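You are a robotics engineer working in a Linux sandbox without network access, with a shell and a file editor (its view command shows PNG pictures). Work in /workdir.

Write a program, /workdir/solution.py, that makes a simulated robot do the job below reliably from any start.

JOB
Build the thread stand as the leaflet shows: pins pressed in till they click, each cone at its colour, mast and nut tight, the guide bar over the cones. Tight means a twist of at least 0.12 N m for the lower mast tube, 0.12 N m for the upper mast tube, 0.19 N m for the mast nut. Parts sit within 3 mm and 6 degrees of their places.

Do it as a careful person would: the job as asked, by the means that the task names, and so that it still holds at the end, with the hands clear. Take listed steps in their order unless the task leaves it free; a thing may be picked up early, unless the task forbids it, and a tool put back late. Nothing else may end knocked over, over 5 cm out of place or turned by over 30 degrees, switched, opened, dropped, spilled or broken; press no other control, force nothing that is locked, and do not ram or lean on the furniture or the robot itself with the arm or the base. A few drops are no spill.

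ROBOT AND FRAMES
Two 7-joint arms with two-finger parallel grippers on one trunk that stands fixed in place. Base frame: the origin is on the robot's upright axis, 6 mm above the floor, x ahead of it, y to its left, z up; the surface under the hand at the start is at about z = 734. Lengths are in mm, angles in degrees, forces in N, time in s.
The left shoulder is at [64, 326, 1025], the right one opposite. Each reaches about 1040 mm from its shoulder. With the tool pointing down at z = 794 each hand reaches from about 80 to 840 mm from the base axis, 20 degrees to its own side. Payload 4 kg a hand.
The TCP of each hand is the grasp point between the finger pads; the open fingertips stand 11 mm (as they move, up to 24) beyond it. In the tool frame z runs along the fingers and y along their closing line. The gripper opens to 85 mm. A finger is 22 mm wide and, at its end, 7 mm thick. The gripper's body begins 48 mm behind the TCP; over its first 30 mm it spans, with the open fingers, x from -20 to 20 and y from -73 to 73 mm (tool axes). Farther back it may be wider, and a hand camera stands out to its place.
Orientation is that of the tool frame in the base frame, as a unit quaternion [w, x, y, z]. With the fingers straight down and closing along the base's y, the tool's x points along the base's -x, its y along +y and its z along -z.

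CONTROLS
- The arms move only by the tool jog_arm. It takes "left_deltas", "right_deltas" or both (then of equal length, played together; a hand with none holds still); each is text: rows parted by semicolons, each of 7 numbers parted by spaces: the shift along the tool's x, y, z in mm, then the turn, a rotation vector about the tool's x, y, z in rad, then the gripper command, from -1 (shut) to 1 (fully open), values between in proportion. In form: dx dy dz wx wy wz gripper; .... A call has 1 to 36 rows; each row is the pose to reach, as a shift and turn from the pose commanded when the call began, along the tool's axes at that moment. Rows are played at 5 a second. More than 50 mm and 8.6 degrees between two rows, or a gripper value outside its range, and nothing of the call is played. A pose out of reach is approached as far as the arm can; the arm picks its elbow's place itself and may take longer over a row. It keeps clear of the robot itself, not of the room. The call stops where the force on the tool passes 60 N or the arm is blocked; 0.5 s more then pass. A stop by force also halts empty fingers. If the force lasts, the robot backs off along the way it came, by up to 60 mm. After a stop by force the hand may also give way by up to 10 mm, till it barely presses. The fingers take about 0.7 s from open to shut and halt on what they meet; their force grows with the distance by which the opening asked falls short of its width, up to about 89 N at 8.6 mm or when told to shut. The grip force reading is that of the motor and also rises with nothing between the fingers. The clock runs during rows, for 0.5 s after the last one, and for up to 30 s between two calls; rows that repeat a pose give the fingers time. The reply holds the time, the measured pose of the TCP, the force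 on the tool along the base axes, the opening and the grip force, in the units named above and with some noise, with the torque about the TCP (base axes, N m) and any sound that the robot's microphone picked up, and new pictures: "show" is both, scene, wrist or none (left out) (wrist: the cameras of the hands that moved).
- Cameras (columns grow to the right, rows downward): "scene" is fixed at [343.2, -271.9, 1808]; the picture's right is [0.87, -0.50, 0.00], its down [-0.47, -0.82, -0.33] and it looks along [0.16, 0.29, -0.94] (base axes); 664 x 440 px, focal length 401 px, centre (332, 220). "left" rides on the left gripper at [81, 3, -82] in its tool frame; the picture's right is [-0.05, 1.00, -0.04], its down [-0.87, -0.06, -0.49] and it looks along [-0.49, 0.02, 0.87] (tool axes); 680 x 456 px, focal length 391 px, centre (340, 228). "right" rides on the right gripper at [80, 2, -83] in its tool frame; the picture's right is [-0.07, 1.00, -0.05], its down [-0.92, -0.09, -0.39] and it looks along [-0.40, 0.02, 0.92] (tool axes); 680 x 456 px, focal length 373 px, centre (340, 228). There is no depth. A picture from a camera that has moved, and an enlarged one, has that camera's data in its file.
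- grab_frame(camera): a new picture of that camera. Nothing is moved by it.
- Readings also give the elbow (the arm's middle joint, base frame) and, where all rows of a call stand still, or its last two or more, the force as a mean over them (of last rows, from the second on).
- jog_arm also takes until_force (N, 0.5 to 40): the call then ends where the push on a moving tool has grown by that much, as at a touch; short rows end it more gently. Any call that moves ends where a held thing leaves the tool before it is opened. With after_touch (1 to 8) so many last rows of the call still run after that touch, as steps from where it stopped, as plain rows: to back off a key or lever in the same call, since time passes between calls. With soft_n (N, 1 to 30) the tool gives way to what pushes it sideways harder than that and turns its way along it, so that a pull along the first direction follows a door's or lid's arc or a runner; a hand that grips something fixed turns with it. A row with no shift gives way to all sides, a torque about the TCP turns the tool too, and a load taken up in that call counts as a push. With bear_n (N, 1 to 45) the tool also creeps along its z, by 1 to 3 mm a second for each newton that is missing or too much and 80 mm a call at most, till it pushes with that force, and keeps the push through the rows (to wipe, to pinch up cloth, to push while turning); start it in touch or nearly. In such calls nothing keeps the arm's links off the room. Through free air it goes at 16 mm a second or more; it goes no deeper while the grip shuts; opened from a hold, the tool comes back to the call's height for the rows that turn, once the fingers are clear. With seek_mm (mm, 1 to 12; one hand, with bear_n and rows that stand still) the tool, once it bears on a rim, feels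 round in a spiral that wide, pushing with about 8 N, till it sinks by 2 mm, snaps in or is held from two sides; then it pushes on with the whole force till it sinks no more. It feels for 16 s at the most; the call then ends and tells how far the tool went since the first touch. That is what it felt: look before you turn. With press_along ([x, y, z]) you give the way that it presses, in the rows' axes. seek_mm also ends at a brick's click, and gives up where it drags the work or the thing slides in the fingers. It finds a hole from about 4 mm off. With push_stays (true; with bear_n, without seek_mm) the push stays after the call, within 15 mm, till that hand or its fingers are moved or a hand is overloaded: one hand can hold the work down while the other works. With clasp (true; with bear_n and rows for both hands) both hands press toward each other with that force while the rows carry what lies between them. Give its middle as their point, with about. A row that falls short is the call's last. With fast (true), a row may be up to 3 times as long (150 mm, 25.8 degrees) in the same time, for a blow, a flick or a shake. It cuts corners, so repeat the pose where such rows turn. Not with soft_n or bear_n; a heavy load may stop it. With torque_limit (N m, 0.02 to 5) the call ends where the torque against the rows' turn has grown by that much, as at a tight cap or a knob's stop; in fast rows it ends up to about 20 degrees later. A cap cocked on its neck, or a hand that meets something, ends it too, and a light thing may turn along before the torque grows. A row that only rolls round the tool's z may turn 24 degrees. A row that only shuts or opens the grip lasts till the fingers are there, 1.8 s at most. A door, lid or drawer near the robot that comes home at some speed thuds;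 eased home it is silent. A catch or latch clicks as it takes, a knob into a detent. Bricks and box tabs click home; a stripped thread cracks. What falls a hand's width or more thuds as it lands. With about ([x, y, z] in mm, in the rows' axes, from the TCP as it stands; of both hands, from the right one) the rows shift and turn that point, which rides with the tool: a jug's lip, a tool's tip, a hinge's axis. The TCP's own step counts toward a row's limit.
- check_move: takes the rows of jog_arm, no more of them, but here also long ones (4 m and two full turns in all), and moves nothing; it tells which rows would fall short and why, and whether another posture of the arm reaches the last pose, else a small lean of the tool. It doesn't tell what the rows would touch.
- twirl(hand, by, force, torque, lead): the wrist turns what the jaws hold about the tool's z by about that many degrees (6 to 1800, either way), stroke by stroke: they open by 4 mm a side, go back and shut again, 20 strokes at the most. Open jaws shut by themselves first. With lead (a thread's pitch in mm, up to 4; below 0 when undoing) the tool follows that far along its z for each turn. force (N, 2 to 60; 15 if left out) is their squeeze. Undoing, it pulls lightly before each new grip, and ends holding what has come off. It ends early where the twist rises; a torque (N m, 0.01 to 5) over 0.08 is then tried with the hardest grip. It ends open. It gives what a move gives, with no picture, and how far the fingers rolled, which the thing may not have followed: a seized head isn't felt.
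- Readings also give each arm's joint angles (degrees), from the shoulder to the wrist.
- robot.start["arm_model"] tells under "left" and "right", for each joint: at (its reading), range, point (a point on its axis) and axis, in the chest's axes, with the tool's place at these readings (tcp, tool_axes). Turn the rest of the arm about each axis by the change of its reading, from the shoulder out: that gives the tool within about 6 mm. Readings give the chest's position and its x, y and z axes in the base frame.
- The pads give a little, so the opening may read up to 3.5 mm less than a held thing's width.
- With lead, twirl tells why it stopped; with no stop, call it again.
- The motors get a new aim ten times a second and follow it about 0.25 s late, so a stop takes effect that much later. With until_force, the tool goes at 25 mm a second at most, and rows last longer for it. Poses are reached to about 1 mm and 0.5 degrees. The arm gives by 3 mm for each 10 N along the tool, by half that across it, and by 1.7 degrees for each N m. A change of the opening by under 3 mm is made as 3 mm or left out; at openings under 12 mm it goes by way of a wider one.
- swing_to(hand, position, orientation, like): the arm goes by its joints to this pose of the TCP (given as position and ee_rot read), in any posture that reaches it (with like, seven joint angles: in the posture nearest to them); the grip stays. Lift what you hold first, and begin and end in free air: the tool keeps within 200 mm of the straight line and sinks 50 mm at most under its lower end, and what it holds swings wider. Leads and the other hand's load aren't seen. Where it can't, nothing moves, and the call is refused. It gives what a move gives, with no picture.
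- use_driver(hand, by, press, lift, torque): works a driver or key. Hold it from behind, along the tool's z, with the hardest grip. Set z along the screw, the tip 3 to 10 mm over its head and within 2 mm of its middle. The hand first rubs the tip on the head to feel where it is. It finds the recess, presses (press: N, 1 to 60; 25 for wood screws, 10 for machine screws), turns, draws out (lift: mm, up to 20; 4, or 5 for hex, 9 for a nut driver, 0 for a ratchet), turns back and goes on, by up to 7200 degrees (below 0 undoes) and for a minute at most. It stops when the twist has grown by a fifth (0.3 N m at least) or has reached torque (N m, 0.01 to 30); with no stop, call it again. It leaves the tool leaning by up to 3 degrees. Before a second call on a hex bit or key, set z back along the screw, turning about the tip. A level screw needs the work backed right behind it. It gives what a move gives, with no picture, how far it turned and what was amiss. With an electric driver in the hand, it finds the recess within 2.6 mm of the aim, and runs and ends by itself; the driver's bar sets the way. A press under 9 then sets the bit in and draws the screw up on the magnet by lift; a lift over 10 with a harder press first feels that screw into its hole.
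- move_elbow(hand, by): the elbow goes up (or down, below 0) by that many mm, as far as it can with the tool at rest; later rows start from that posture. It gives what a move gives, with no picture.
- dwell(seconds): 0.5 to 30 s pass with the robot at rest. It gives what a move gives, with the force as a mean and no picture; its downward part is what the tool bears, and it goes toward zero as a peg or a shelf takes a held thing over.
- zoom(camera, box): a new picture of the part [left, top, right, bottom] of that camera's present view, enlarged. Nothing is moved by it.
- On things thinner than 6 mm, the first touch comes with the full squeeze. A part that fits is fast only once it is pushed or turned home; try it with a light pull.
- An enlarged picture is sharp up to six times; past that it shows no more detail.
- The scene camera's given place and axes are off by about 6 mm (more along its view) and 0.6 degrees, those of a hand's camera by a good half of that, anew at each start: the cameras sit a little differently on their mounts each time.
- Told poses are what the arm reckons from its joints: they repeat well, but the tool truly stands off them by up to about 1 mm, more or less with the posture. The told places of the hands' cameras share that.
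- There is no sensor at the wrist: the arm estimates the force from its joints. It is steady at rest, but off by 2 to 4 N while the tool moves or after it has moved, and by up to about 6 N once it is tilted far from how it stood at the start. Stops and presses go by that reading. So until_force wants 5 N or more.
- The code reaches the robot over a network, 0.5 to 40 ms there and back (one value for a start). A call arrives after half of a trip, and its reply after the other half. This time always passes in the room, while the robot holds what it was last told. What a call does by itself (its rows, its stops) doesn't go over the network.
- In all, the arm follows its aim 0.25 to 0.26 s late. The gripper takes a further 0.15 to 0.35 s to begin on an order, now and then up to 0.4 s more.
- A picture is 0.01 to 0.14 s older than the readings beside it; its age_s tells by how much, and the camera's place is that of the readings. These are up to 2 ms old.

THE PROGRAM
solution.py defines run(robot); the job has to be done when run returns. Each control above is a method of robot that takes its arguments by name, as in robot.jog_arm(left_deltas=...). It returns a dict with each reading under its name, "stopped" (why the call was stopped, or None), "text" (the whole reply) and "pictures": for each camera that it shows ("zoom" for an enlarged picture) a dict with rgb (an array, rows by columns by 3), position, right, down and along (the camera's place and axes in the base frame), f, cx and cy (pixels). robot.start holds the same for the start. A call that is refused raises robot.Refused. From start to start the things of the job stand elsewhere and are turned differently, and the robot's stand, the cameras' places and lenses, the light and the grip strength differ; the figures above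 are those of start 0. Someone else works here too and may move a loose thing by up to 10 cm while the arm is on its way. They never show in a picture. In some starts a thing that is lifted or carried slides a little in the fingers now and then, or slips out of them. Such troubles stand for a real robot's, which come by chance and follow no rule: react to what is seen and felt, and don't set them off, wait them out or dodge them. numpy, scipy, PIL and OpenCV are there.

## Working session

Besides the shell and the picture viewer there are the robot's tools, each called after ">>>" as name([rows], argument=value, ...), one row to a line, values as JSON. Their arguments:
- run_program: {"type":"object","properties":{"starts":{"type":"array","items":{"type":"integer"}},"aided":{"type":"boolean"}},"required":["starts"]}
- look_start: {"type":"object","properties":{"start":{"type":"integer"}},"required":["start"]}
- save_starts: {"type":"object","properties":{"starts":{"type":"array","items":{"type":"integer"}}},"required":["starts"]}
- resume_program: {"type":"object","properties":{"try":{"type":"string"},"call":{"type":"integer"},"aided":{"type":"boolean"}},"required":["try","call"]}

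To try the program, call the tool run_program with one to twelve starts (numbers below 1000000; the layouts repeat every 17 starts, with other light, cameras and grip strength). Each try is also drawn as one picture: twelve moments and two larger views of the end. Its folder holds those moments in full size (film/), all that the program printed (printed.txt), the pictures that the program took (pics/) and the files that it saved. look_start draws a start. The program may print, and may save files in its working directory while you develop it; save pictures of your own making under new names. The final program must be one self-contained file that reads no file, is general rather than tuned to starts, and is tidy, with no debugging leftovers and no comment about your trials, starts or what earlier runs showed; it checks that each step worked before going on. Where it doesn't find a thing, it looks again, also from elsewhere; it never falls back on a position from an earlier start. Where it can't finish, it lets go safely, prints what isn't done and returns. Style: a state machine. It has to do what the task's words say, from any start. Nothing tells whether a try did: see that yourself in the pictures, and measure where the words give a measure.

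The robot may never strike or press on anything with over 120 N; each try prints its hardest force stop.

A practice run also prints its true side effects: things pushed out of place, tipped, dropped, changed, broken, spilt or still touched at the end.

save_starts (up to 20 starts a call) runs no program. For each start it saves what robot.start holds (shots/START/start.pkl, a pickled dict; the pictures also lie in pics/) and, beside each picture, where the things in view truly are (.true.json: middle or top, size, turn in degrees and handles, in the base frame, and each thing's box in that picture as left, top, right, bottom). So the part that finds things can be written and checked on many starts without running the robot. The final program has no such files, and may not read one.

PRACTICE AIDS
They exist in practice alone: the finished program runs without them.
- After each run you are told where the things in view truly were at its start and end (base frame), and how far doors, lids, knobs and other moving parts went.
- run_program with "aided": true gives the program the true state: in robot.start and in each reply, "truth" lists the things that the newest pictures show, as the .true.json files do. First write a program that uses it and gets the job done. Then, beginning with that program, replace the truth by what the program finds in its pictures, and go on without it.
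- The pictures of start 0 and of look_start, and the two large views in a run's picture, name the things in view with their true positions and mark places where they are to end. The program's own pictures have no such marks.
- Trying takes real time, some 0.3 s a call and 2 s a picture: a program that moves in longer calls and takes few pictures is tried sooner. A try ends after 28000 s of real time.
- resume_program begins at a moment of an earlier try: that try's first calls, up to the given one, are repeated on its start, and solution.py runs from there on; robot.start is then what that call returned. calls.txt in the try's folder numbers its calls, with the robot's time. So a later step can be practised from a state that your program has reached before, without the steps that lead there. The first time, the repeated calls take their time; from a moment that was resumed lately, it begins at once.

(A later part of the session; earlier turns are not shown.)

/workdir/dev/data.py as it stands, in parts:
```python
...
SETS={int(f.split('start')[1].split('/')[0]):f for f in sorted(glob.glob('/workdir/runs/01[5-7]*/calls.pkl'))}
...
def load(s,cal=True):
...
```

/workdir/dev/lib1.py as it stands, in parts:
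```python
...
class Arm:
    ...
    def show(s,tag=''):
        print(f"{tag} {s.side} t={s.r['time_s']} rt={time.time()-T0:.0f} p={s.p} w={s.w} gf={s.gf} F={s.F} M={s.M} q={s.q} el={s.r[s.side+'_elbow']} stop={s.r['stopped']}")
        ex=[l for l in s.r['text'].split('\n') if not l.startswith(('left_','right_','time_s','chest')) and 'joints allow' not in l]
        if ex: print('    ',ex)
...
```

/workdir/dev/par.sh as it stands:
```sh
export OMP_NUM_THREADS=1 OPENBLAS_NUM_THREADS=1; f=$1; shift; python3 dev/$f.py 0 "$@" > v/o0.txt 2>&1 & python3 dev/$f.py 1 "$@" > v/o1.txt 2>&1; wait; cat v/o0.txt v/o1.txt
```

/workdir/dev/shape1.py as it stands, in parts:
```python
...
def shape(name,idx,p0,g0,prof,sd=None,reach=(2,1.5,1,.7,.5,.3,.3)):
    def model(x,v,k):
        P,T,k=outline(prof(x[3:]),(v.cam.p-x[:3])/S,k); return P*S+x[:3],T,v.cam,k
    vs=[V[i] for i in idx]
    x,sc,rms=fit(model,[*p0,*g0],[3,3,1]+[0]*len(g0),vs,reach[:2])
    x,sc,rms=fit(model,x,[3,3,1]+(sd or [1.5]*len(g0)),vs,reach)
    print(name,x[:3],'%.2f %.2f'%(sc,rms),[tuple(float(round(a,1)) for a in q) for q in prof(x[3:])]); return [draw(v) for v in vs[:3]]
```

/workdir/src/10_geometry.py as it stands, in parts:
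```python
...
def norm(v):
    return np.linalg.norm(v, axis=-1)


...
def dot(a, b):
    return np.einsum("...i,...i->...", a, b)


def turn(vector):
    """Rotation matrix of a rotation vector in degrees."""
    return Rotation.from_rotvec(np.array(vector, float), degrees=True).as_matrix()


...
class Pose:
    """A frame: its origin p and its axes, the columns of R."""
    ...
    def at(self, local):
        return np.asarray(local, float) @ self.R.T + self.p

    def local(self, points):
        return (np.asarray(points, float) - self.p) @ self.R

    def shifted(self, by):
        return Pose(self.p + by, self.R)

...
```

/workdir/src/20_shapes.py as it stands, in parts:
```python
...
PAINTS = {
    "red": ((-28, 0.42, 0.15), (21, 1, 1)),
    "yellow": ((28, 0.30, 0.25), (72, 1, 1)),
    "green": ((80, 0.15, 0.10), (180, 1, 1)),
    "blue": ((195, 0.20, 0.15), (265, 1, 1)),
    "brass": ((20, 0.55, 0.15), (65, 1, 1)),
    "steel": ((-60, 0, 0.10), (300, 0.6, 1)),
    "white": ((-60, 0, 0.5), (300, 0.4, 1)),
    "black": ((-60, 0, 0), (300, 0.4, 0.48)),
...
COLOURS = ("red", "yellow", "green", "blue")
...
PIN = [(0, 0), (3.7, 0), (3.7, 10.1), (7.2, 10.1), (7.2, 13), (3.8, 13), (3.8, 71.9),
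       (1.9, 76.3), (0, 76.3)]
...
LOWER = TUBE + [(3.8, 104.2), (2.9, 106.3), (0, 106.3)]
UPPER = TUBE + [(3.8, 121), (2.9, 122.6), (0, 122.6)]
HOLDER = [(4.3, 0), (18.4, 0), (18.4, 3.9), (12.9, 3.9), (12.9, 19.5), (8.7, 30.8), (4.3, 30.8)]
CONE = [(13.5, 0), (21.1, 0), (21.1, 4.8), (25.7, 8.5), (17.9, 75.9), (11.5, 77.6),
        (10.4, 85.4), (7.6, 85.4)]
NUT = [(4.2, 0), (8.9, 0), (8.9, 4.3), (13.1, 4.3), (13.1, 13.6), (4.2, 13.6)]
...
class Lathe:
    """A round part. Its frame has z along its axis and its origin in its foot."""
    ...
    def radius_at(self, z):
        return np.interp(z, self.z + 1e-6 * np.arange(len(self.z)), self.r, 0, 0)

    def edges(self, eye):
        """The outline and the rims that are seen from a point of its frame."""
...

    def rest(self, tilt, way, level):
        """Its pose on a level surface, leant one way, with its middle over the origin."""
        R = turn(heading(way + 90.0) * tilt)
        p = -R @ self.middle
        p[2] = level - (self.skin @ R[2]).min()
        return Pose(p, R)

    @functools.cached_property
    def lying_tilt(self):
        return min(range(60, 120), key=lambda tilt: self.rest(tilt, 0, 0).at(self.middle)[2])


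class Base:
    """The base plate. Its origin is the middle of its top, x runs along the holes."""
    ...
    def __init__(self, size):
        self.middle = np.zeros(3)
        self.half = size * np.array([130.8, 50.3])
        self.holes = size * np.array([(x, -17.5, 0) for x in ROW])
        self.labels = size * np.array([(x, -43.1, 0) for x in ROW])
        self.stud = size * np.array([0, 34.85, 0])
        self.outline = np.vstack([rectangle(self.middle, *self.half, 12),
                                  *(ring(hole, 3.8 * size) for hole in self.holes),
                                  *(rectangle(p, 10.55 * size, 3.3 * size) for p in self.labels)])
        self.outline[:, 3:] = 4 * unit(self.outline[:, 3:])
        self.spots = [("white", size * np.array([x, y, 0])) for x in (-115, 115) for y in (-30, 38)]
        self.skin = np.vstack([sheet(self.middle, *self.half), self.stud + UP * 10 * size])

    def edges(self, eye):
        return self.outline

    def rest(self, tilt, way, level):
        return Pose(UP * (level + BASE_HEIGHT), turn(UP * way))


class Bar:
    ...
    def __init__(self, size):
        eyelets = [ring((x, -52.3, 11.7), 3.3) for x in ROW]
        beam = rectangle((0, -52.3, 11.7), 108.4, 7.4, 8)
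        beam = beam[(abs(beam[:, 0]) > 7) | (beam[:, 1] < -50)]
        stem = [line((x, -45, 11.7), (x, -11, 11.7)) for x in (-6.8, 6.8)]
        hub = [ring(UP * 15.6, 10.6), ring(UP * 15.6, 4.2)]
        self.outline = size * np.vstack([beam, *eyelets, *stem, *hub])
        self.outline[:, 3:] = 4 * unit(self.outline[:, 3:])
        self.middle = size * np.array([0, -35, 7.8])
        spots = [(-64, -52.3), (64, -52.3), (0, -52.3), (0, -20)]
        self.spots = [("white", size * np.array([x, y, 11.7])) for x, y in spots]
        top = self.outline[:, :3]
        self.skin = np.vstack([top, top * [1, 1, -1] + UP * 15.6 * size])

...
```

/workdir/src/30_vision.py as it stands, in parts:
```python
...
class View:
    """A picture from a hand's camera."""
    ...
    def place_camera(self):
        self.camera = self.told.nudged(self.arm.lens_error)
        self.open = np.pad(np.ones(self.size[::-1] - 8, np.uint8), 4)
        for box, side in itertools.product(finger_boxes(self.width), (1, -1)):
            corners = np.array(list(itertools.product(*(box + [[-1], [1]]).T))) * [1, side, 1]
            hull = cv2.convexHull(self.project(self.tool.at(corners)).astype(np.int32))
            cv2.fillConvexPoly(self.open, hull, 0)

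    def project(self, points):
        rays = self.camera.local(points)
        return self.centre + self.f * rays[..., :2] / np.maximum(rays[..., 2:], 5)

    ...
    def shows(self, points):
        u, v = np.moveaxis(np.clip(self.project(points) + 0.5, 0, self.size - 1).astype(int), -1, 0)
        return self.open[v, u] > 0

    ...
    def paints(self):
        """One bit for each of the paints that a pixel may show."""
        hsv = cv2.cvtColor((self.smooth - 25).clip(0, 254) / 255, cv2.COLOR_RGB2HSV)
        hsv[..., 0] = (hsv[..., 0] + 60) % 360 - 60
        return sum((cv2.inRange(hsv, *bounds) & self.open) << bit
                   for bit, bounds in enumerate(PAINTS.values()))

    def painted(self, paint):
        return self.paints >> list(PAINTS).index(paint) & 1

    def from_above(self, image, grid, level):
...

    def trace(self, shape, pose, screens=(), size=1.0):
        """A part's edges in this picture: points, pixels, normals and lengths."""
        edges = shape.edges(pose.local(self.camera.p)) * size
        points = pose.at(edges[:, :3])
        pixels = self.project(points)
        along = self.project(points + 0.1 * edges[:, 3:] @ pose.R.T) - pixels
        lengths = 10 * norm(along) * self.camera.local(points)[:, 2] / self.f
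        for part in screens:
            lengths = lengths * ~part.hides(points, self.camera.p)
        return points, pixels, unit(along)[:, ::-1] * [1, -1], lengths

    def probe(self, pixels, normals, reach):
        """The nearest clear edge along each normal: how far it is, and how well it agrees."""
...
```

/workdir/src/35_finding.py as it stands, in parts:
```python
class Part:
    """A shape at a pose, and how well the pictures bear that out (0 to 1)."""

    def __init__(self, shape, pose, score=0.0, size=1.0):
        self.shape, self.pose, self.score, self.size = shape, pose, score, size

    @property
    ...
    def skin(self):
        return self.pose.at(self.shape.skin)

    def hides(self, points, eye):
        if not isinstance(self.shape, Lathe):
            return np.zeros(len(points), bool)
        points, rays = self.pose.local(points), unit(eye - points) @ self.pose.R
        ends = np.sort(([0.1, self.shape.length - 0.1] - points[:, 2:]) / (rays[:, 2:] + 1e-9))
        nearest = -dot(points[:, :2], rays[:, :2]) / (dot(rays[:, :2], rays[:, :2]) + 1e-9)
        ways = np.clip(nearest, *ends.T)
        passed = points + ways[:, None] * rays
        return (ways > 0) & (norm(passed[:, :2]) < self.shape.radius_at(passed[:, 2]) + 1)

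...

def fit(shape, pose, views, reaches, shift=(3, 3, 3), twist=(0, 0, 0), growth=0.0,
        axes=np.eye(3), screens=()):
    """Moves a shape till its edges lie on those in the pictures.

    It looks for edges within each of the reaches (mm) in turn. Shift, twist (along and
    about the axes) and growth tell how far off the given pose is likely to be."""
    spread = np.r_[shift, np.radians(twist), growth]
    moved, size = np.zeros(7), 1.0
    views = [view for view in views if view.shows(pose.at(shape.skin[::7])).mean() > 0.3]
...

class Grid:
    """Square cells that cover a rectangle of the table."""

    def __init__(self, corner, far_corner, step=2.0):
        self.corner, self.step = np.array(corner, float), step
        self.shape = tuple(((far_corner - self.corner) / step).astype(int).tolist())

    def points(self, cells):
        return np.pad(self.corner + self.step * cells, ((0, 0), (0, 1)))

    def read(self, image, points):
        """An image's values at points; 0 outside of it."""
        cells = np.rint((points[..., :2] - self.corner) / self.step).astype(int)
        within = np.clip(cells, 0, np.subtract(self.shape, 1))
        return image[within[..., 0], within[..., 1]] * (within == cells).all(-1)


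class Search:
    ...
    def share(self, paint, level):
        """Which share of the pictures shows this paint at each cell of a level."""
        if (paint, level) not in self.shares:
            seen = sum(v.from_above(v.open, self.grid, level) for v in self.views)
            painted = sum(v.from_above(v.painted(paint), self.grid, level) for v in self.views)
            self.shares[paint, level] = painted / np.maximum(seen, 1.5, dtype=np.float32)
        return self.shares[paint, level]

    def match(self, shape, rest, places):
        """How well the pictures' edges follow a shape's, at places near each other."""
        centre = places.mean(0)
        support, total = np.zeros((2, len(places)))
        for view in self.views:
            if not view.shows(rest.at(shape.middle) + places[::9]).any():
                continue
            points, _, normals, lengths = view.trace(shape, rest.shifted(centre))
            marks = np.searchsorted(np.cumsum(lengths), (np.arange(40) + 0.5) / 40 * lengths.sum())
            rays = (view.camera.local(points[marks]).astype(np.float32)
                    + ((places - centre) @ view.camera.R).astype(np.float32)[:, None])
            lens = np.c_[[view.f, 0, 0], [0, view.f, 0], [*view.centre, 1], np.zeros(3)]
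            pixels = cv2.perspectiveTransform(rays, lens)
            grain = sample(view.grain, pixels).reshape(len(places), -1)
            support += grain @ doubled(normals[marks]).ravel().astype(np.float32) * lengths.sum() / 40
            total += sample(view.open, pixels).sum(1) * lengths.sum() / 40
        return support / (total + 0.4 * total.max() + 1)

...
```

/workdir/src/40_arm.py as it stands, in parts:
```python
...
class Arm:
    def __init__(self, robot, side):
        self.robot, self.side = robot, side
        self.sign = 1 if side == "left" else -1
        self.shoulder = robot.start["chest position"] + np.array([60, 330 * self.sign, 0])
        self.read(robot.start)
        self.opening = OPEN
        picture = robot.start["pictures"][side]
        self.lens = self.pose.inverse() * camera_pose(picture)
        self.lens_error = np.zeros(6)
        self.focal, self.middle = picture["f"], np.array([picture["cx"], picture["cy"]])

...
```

```bash
cd /workdir && python3 - <<'EOF'
s=open('src/35_finding.py').read()
a=s.index("def fit("); b=s.index("class Grid")
s=s[:a]+'''class Misfit:
    """How far the edges in a picture lie from those of a part, in units of the reach."""

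    def __init__(self, view, part, reach, screens=()):
        self.points, pixels, normals, lengths = view.trace(part, screens)
        mm = view.camera.local(self.points)[:, 2].clip(5) / view.f
        span = max(1.0, reach / np.median(mm))
        offsets, agree = view.probe(pixels, normals, span)
        self.table = np.c_[offsets / span, agree, lengths * view.shows(self.points)]
        pull = np.c_[normals, -dot(normals, pixels - view.centre) / view.f] @ view.camera.R.T
        self.pull = pull / (mm * span)[:, None]

    def effects(self, about, axes):
        """How its edges move with a shift, a turn in degrees, and a growth of the part."""
        arms = self.points - about
        twists = np.radians(np.cross(arms, self.pull))
        return np.c_[self.pull @ axes, twists @ axes, dot(arms, self.pull)]


def settle(table, effects, moved):
    """The step that best removes the misfit, and the share of the edges that then fit."""
    misses, agree, lengths = table.T
    step = np.zeros_like(moved)
    for _ in range(8):
        weighted = effects.T * (agree * lengths / (1 + 3 * (misses - effects @ step) ** 2) ** 2)
        step = np.linalg.solve(weighted @ effects + np.eye(len(step)), weighted @ misses - moved)
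    return step, lengths @ (agree * np.exp(-(misses - effects @ step) ** 2)) / (lengths.sum() + 30)


def fit(part, views, reaches, shift, twist=(0, 0, 0), growth=0.0, axes=np.eye(3), screens=()):
    """A copy of the part, moved till its edges lie on those in the pictures.

    It looks for edges within each of the reaches (mm) in turn. Shift and twist (along and
    about the axes) and growth tell how far off the part is likely to be."""
    part = Part(part.shape, part.pose)
    spread, moved = np.r_[shift, twist, growth], np.zeros(7)
    views = [view for view in views if view.sees(part)]
    for reach in reaches if views else ():
        misfits = [Misfit(view, part, reach, screens) for view in views]
        effects = np.vstack([m.effects(part.middle, axes) for m in misfits]) * spread
        step, part.score = settle(np.vstack([m.table for m in misfits]), effects, moved)
        part.nudge(step * spread, axes)
        moved += step
    return part


def refine_lenses(arms, views, parts):
    """Improves the cameras' calibration with the edges of parts that are found."""
    spread = np.r_[np.tile([1, 1, 2, 0.15, 0.15, 0.15, 0], 2),
                   np.tile([2, 2, 2, 1, 1, 1, 0.005], len(parts))]
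    moved = np.zeros_like(spread)
    for reach in (2, 1.5, 1, 1):
        tables, effects = [], []
        for (k, part), view in itertools.product(enumerate(parts), views):
            if view.sees(part):
                misfit = Misfit(view, part, reach)
                block = np.zeros((len(misfit.points), len(parts) + 2, 7))
                block[:, arms.index(view.arm)] = -misfit.effects(view.camera.p, view.camera.R)
                block[:, k + 2] = misfit.effects(part.middle, np.eye(3))
                tables.append(misfit.table)
                effects.append(block.reshape(len(block), -1) * spread)
        step, _ = settle(np.vstack(tables), np.vstack(effects), moved)
        print('%.3f'%_,end=' ')
        moved += step
        changes = (step * spread).reshape(-1, 7)
        for arm, change in zip(arms, changes):
            arm.lens_error = arm.lens_error + change[:6]
        for part, change in zip(parts, changes[2:]):
            part.nudge(change, np.eye(3))
        for view in views:
            view.place_camera()


'''+s[b:]
s=s.replace('''    def __init__(self, shape, pose, score=0.0, size=1.0):
        self.shape, self.pose, self.score, self.size = shape, pose, score, size
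''','''    def __init__(self, shape, pose):
        self.shape, self.pose, self.score, self.size = shape, pose, 0.0, 1.0

    def nudge(self, change, axes):
        turned = self.pose.turned(turn(axes @ change[3:6]), self.middle)
        self.pose, self.size = turned.shifted(axes @ change[:3]), self.size + change[6]
''').replace("view.trace(shape, rest.shifted(centre))","view.trace(Part(shape, rest.shifted(centre)))").replace("return (ways > 0) & (norm(passed[:, :2]) < self.shape.radius_at(passed[:, 2]) + 1)","return norm(passed[:, :2]) < self.shape.radius_at(passed[:, 2]) + 1.5")
open('src/35_finding.py','w').write(s)
s=open('src/30_vision.py').read()
s=s.replace('''    def trace(self, shape, pose, screens=(), size=1.0):''','''    def trace(self, part, screens=()):''').replace('''        edges = shape.edges(pose.local(self.camera.p)) * size
        points = pose.at(edges[:, :3])''','''        edges = part.shape.edges(part.pose.local(self.camera.p)) * part.size
        points = part.pose.at(edges[:, :3] + part.shape.middle * (1 - part.size))''').replace("edges[:, 3:] @ pose.R.T","edges[:, 3:] @ part.pose.R.T").replace('''        for part in screens:
            lengths = lengths * ~part.hides(points, self.camera.p)''','''        for screen in screens:
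            lengths = lengths * ~screen.hides(points, self.camera.p)''').replace('''    @functools.cached_property
    def smooth''','''    def sees(self, part):
        return self.shows(part.pose.at(part.shape.skin[::7])).mean() > 0.3

    @functools.cached_property
    def smooth''')
s=s.replace('''        return sum((cv2.inRange(hsv, *bounds) & self.open) << bit
                   for bit, bounds in enumerate(PAINTS.values()))

    def painted(self, paint):
        return self.paints >> list(PAINTS).index(paint) & 1
''','''        masks = {paint: cv2.inRange(hsv, *bounds) & self.open for paint, bounds in PAINTS.items()}
        blue = self.smooth[..., 2]
        brush = np.ones((int(self.f / 9),) * 2)
        masks["white"] = masks["pale"] & (blue > 1.12 * cv2.morphologyEx(blue, cv2.MORPH_OPEN, brush))
        return masks
''').replace('"""One bit for each of the paints that a pixel may show."""','"""Where each paint may be. White is pale and lighter than what is around it."""')
open('src/30_vision.py','w').write(s)
s=open('src/35_finding.py').read().replace("v.painted(paint)","v.paints[paint]"); open('src/35_finding.py','w').write(s)
s=open('src/20_shapes.py').read().replace('"white": ((','"pale": ((').replace('[("white", size * np.array([x, y, 0]))','[("pale", size * np.array([x, y, 0]))').replace("[(-64, -52.3), (64, -52.3), (0, -52.3), (0, -20)]","[(0, -52.3), (-82, -52.3), (82, -52.3), (0, -15), (-48, -52.3), (48, -52.3), (0, -34)]"); open('src/20_shapes.py','w').write(s)
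EOF
cat >> dev/data.py <<'EOF'
def overlay(v,parts,crop=None,sc=1,reach=1):
    im=v.rgb[...,::-1].copy(); o=np.zeros(2)
    if crop is not None:
        c,h=crop; h=h*v.f/v.camera.local(c)[2]; o=v.project(c)-h; sc=sc/(2*h)
        im=cv2.warpAffine(im,np.array([[sc,0,-o[0]*sc],[0,sc,-o[1]*sc]]),(int(round(2*h*sc)),)*2,flags=cv2.INTER_CUBIC)
    for p in parts:
        if not v.sees(p): continue
        m=Misfit(v,p,reach)
        for q,(e,a,l) in zip((v.project(m.points)-o)*sc,m.table):
            if l>0: cv2.circle(im,tuple(np.round(q*16).astype(int)),14,(0,255,0) if a*np.exp(-e*e)>.3 else (0,0,255),-1,cv2.LINE_AA,4)
    return im
def mosaic(ims,cols,f='/workdir/v/a.png'):
    ims=list(ims); ims+=[ims[0]*0]*(-len(ims)%cols); cv2.imwrite(f,np.vstack([np.hstack(ims[i:i+cols]) for i in range(0,len(ims),cols)]))
def truthparts(s,V,T):
    p,R,z=pickle.load(open(SETS[s].replace('calls','base'),'rb')); out=[Part(Base(z),Pose(p,R))]
    K=[(Lathe(c,CONE,c,z),c+' th') for c in COLOURS]+[(Lathe('hold',HOLDER,'black',z),'holder'),(Lathe('up',UPPER,'brass',z),'upper'),(Lathe('low',LOWER,'steel',z),'lower'),(Lathe('pin',PIN,'steel',z),'spool pin'),(Lathe('nut',NUT,'black',z),'nut')]
    for sh,key in K: out+=[Part(sh,Pose(x['centre']-sh.middle)) for x in T if key in x['name'] and 'board' not in x['name'] and x['tilt']==0]
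    return out
EOF
cat > dev/t5.py <<'EOF'
exec(open('/workdir/dev/data.py').read())
for s in [26,27,35,20,28,22][int(sys.argv[1])::2]:
    A,V,T,pts=load(s); P=truthparts(s,V,T); m0=[p.middle for p in P]; e=[a.lens_error for a in A]; t=time.time()
    refine_lenses(A,V,P); print(s,'%.0fs'%(time.time()-t),A[0].lens_error-e[0],A[1].lens_error-e[1])
    print('   ',np.mean([p.middle-m for p,m in zip(P,m0)][1:],0),' '.join('%s %.3f'%(p.shape.name[:3],p.size) for p in P),'tilt %.2f'%P[0].pose.tilt)
    if s==26:
        ims=[]
        for p in [P[2],P[3],P[5],P[9],P[10],P[11]]:
            vs=[v for v in V if v.sees(p)][-8:]; ims+=[overlay(v,[p],(p.middle,45),240) for v in vs]; ims+=[ims[0]*0]*(-len(ims)%8)
        mosaic(ims,8)
EOF
timeout 200 sh dev/par.sh t5
```

```text
0.607 0.576 0.511 0.511 26 1s [-1.81 -0.27  0.85  0.    0.28  0.03] [ 1.3   0.13 -0.99 -0.03 -0.09 -0.21]
    [-0.38 -0.69  0.39] bas 1.001 red 0.994 yel 0.996 gre 0.998 blu 0.996 hol 0.996 hol 0.996 hol 0.991 hol 0.991 up 0.999 low 0.997 pin 1.000 pin 1.000 pin 1.000 pin 1.002 tilt 0.10
0.679 0.659 0.612 0.612 35 1s [-0.25  0.69  0.69  0.12  0.02 -0.01] [-0.87 -0.59 -0.43 -0.11  0.13 -0.09]
    [ 0.22 -0.42 -1.3 ] bas 1.002 red 0.990 yel 1.003 gre 0.995 blu 0.992 hol 0.999 hol 0.998 hol 0.998 up 0.995 low 0.999 pin 0.998 pin 0.998 pin 1.000 pin 0.999 nut 1.000 tilt 0.16
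0.668 0.639 0.598 0.598 28 1s [ 0.36 -0.76  0.43 -0.11 -0.04  0.04] [ 0.3  -0.14  0.35  0.02 -0.04  0.02]
    [0.37 0.2  0.48] bas 1.000 red 0.998 yel 0.995 gre 0.995 blu 0.992 hol 0.994 hol 0.991 hol 0.993 up 0.993 low 1.000 pin 0.998 pin 0.996 pin 0.999 pin 0.999 tilt 0.05
0.681 0.655 0.611 0.610 27 1s [-1.15 -1.83  0.86 -0.14  0.12  0.03] [ 0.14 -0.35  0.6   0.01 -0.03 -0.05]
    [ 0.26 -0.21  0.17] bas 1.000 red 0.995 yel 1.005 gre 0.996 blu 0.997 hol 0.999 hol 0.995 hol 0.993 hol 1.000 up 0.996 low 1.006 pin 0.999 pin 1.000 pin 1.000 pin 0.999 nut 1.001 tilt 0.27
0.666 0.637 0.592 0.592 20 1s [-0.14  0.43  0.47  0.1   0.04 -0.03] [-0.18  0.24  0.5   0.06  0.07  0.11]
    [ 0.32 -0.61  0.36] bas 0.999 red 0.988 yel 0.997 gre 0.988 blu 0.997 hol 0.987 hol 0.987 hol 0.988 hol 0.987 up 0.990 low 1.003 pin 0.998 pin 0.998 pin 0.997 pin 0.998 tilt 0.30
0.711 0.684 0.639 0.639 22 1s [ 0.26  0.15 -0.71 -0.01 -0.04  0.04] [-0.32 -0.15  0.99  0.04  0.03  0.  ]
    [-0.14  0.43 -0.25] bas 1.000 red 0.995 yel 1.000 blu 0.993 hol 0.992 hol 0.994 hol 0.991 hol 0.992 up 0.994 low 1.002 pin 0.996 pin 0.998 pin 0.996 pin 0.995 tilt 0.14
```

View /workdir/v/a.png

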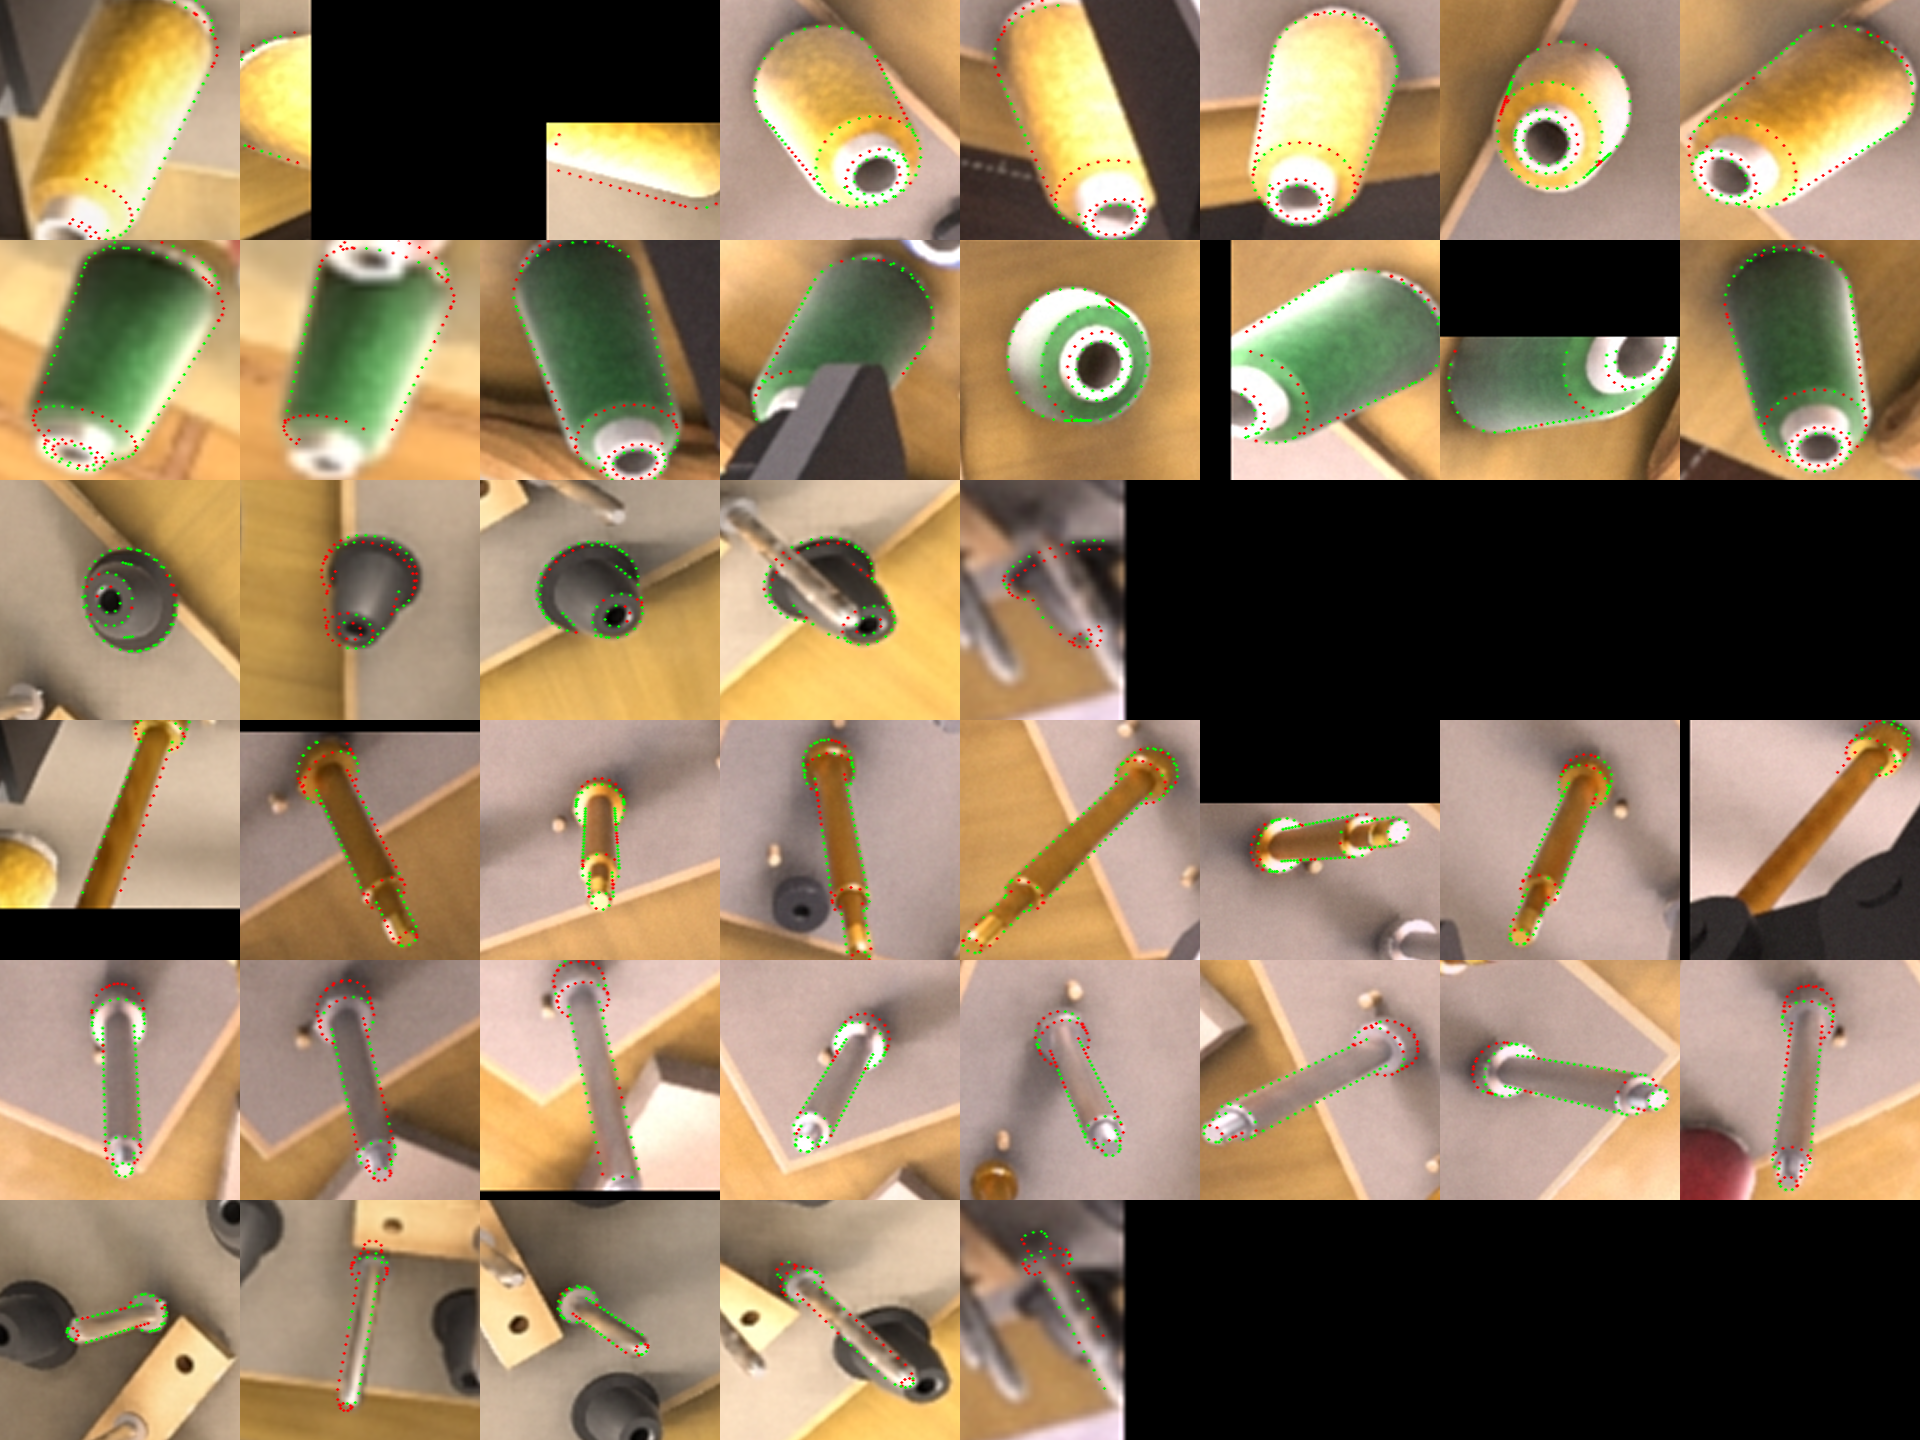

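```bash
cd /workdir && cat > dev/t6.py <<'EOF'
exec(open('/workdir/dev/data.py').read())
_i=View.__init__
def init(s,a,p): _i(s,a,p); s.q=a.joints; s.age=p.get('age_s')
View.__init__=init
def axes(a,q):
    m=a.robot.start['arm_model'][a.side]; T=Pose(); o=[]
    for p,ax,d in zip(np.array(m['point']),np.array(m['axis']),q-m['at']):
        o.append((T.at(p)+a.robot.start['chest position'],T.R@ax)); T=T*Pose().turned(turn(ax*d),p)
    return o
def go(s,mode):
    A,V,T,pts=load(s); P=truthparts(s,V,T); n=len(P)
    ex={'none':[0]*7,'joint':[.06]*7,'root':[.5,.5,.5,.06,.06,.06,0],'f':[.5,1,0,0,0,0,0]}[mode]
    spread=np.r_[np.tile([1,1,2,.15,.15,.15,0],2),np.tile(ex,2),np.tile([2,2,2,1,1,1,.005],n)]; moved=0*spread; X=np.zeros((2,7))
    for v in V: v.t0=v.told; v.ax=axes(v.arm,v.q); v.f0=v.f
    for reach in(3,2,2,1.5,1,1):
        tb,ef=[],[]
        for (k,p),v in itertools.product(enumerate(P),V):
            if v.sees(p):
                m=Misfit(v,p,reach); b=np.zeros((len(m.points),n+4,7)); i=A.index(v.arm)
                b[:,i]=-m.effects(v.camera.p,v.camera.R); b[:,k+4]=m.effects(p.middle,np.eye(3))
                if mode=='joint': b[:,2+i]=np.stack([-m.effects(q,np.eye(3))[:,3:6]@ax for q,ax in v.ax],1)
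                if mode=='root': b[:,2+i]=-m.effects(v.arm.shoulder,np.eye(3))
                if mode=='f':
                    l=v.camera.local(m.points); g=dot(m.pull@v.camera.R,l*[1,1,0])/100; b[:,2+i,0]=g
                tb.append(m.table); ef.append(b.reshape(len(b),-1)*spread)
        st,sc=settle(np.vstack(tb),np.vstack(ef),moved); moved+=st; c=(st*spread).reshape(-1,7); X+=c[2:4]
        for a,x in zip(A,c): a.lens_error=a.lens_error+x[:6]
        for p,x in zip(P,c[4:]): p.nudge(x,np.eye(3))
        for v in V:
            x=X[A.index(v.arm)]; t=v.t0
            if mode=='joint':
                for (q,ax),d in zip(v.ax,x): t=t.turned(turn(ax*d),q)
            if mode=='root': t=t.turned(turn(x[3:6]),v.arm.shoulder).shifted(x[:3])
            if mode=='f': v.f=v.f0*(1+x[0]/100)
            v.told=t; v.place_camera()
    print(s,mode,'%.3f'%sc,X[0],X[1],A[0].lens_error,A[1].lens_error,flush=True)
for s in [26,20,28,35][int(sys.argv[1])::2]:
    for mode in('none','joint','root','f'): go(s,mode)
EOF
timeout 300 sh dev/par.sh t6
```

```text
26 none 0.511 [0. 0. 0. 0. 0. 0. 0.] [0. 0. 0. 0. 0. 0. 0.] [-2.76 -2.36  0.86 -0.1   0.28  0.  ] [-0.83  3.25 -2.89 -0.12  0.4  -0.09]
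26 joint 0.580 [-0.12  0.06  0.04 -0.13  0.07  0.04 -0.02] [ 0.1  -0.03  0.06  0.01 -0.   -0.03  0.01] [-1.81 -2.78  0.53 -0.14  0.17 -0.04] [-0.83  2.72 -3.25 -0.22  0.38 -0.01]
26 root 0.571 [ 0.63 -0.09 -0.58  0.08  0.02  0.1   0.  ] [-0.47  0.12  0.34 -0.03 -0.   -0.    0.  ] [-2.02 -2.17 -0.03 -0.11  0.14  0.02] [-0.72  2.71 -3.06 -0.22  0.36 -0.03]
26 f 0.513 [0.49 0.   0.   0.   0.   0.   0.  ] [-0.02  0.    0.    0.    0.    0.    0.  ] [-2.45 -2.15 -1.07 -0.1   0.22  0.01] [-0.76  3.06 -3.06 -0.17  0.39 -0.09]
28 none 0.599 [0. 0. 0. 0. 0. 0. 0.] [0. 0. 0. 0. 0. 0. 0.] [ -0.79  -0.14 -11.51   0.06  -0.08  -0.18] [ 0.69  0.06 -5.11 -0.16  0.1  -0.  ]
28 joint 0.625 [-0.01 -0.07  0.01  0.16 -0.02 -0.05  0.01] [ 0.01 -0.    0.02  0.01  0.03  0.    0.  ] [ -1.27   0.41 -11.53   0.17  -0.05  -0.2 ] [ 0.18 -0.1  -4.92 -0.16  0.17 -0.02]
28 root 0.604 [-0.19 -0.19  0.46  0.    0.05  0.02  0.  ] [-0.03  0.13 -0.42 -0.05 -0.02 -0.03  0.  ] [ -1.11  -0.43 -11.23   0.06  -0.04  -0.19] [ 0.19  0.03 -4.99 -0.15  0.18 -0.02]
28 f 0.599 [0.13 0.   0.   0.   0.   0.   0.  ] [0.09 0.   0.   0.   0.   0.   0.  ] [ -0.77  -0.11 -12.04   0.06  -0.08  -0.19] [ 0.61  0.09 -5.44 -0.16  0.12 -0.  ]
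20 none 0.592 [0. 0. 0. 0. 0. 0. 0.] [0. 0. 0. 0. 0. 0. 0.] [ 2.08  1.39 -6.81  0.2   0.05 -0.34] [-3.1   0.45  0.17  0.5   0.22 -0.08]
20 joint 0.608 [ 0.06 -0.05  0.01  0.02  0.07 -0.06 -0.02] [-0.05 -0.12 -0.05  0.04  0.03  0.02 -0.01] [ 2.28  1.2  -6.53  0.19  0.03 -0.38] [-2.81 -0.37  0.7   0.45  0.13 -0.16]
20 root 0.596 [ 0.06 -0.34 -0.15  0.02  0.02  0.05  0.  ] [-0.24  0.57  0.02  0.    0.01 -0.01  0.  ] [ 2.15  1.47 -6.9   0.2   0.03 -0.33] [-3.11  0.3   0.12  0.49  0.2  -0.11]
20 f 0.594 [0.4 0.  0.  0.  0.  0.  0. ] [-0.03  0.    0.    0.    0.    0.    0.  ] [ 2.11  1.32 -8.3   0.17  0.04 -0.34] [-3.08  0.5   0.06  0.49  0.21 -0.08]
35 none 0.611 [0. 0. 0. 0. 0. 0. 0.] [0. 0. 0. 0. 0. 0. 0.] [ 0.59  0.06 -2.61  0.21  0.23 -0.11] [-0.79 -0.05  1.2  -0.1  -0.14 -0.36]
35 joint 0.661 [ 0.03 -0.05 -0.01  0.01 -0.   -0.03 -0.  ] [ 0.03  0.    0.02  0.05 -0.04  0.03  0.01] [ 0.8   0.17 -2.99  0.19  0.2  -0.12] [-0.08  1.08  0.41 -0.02 -0.21 -0.31]
35 root 0.652 [ 0.13  0.14 -0.12  0.   -0.05 -0.04  0.  ] [-0.23 -0.1   0.32  0.03  0.04  0.08  0.  ] [ 0.64  0.23 -2.93  0.2   0.22 -0.11] [-0.17  0.57  0.76 -0.08 -0.24 -0.26]
35 f 0.612 [0.16 0.   0.   0.   0.   0.   0.  ] [-0.66  0.    0.    0.    0.    0.    0.  ] [ 0.71  0.17 -2.99  0.24  0.21 -0.11] [-0.62 -0.11  3.91 -0.07 -0.17 -0.34]
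```

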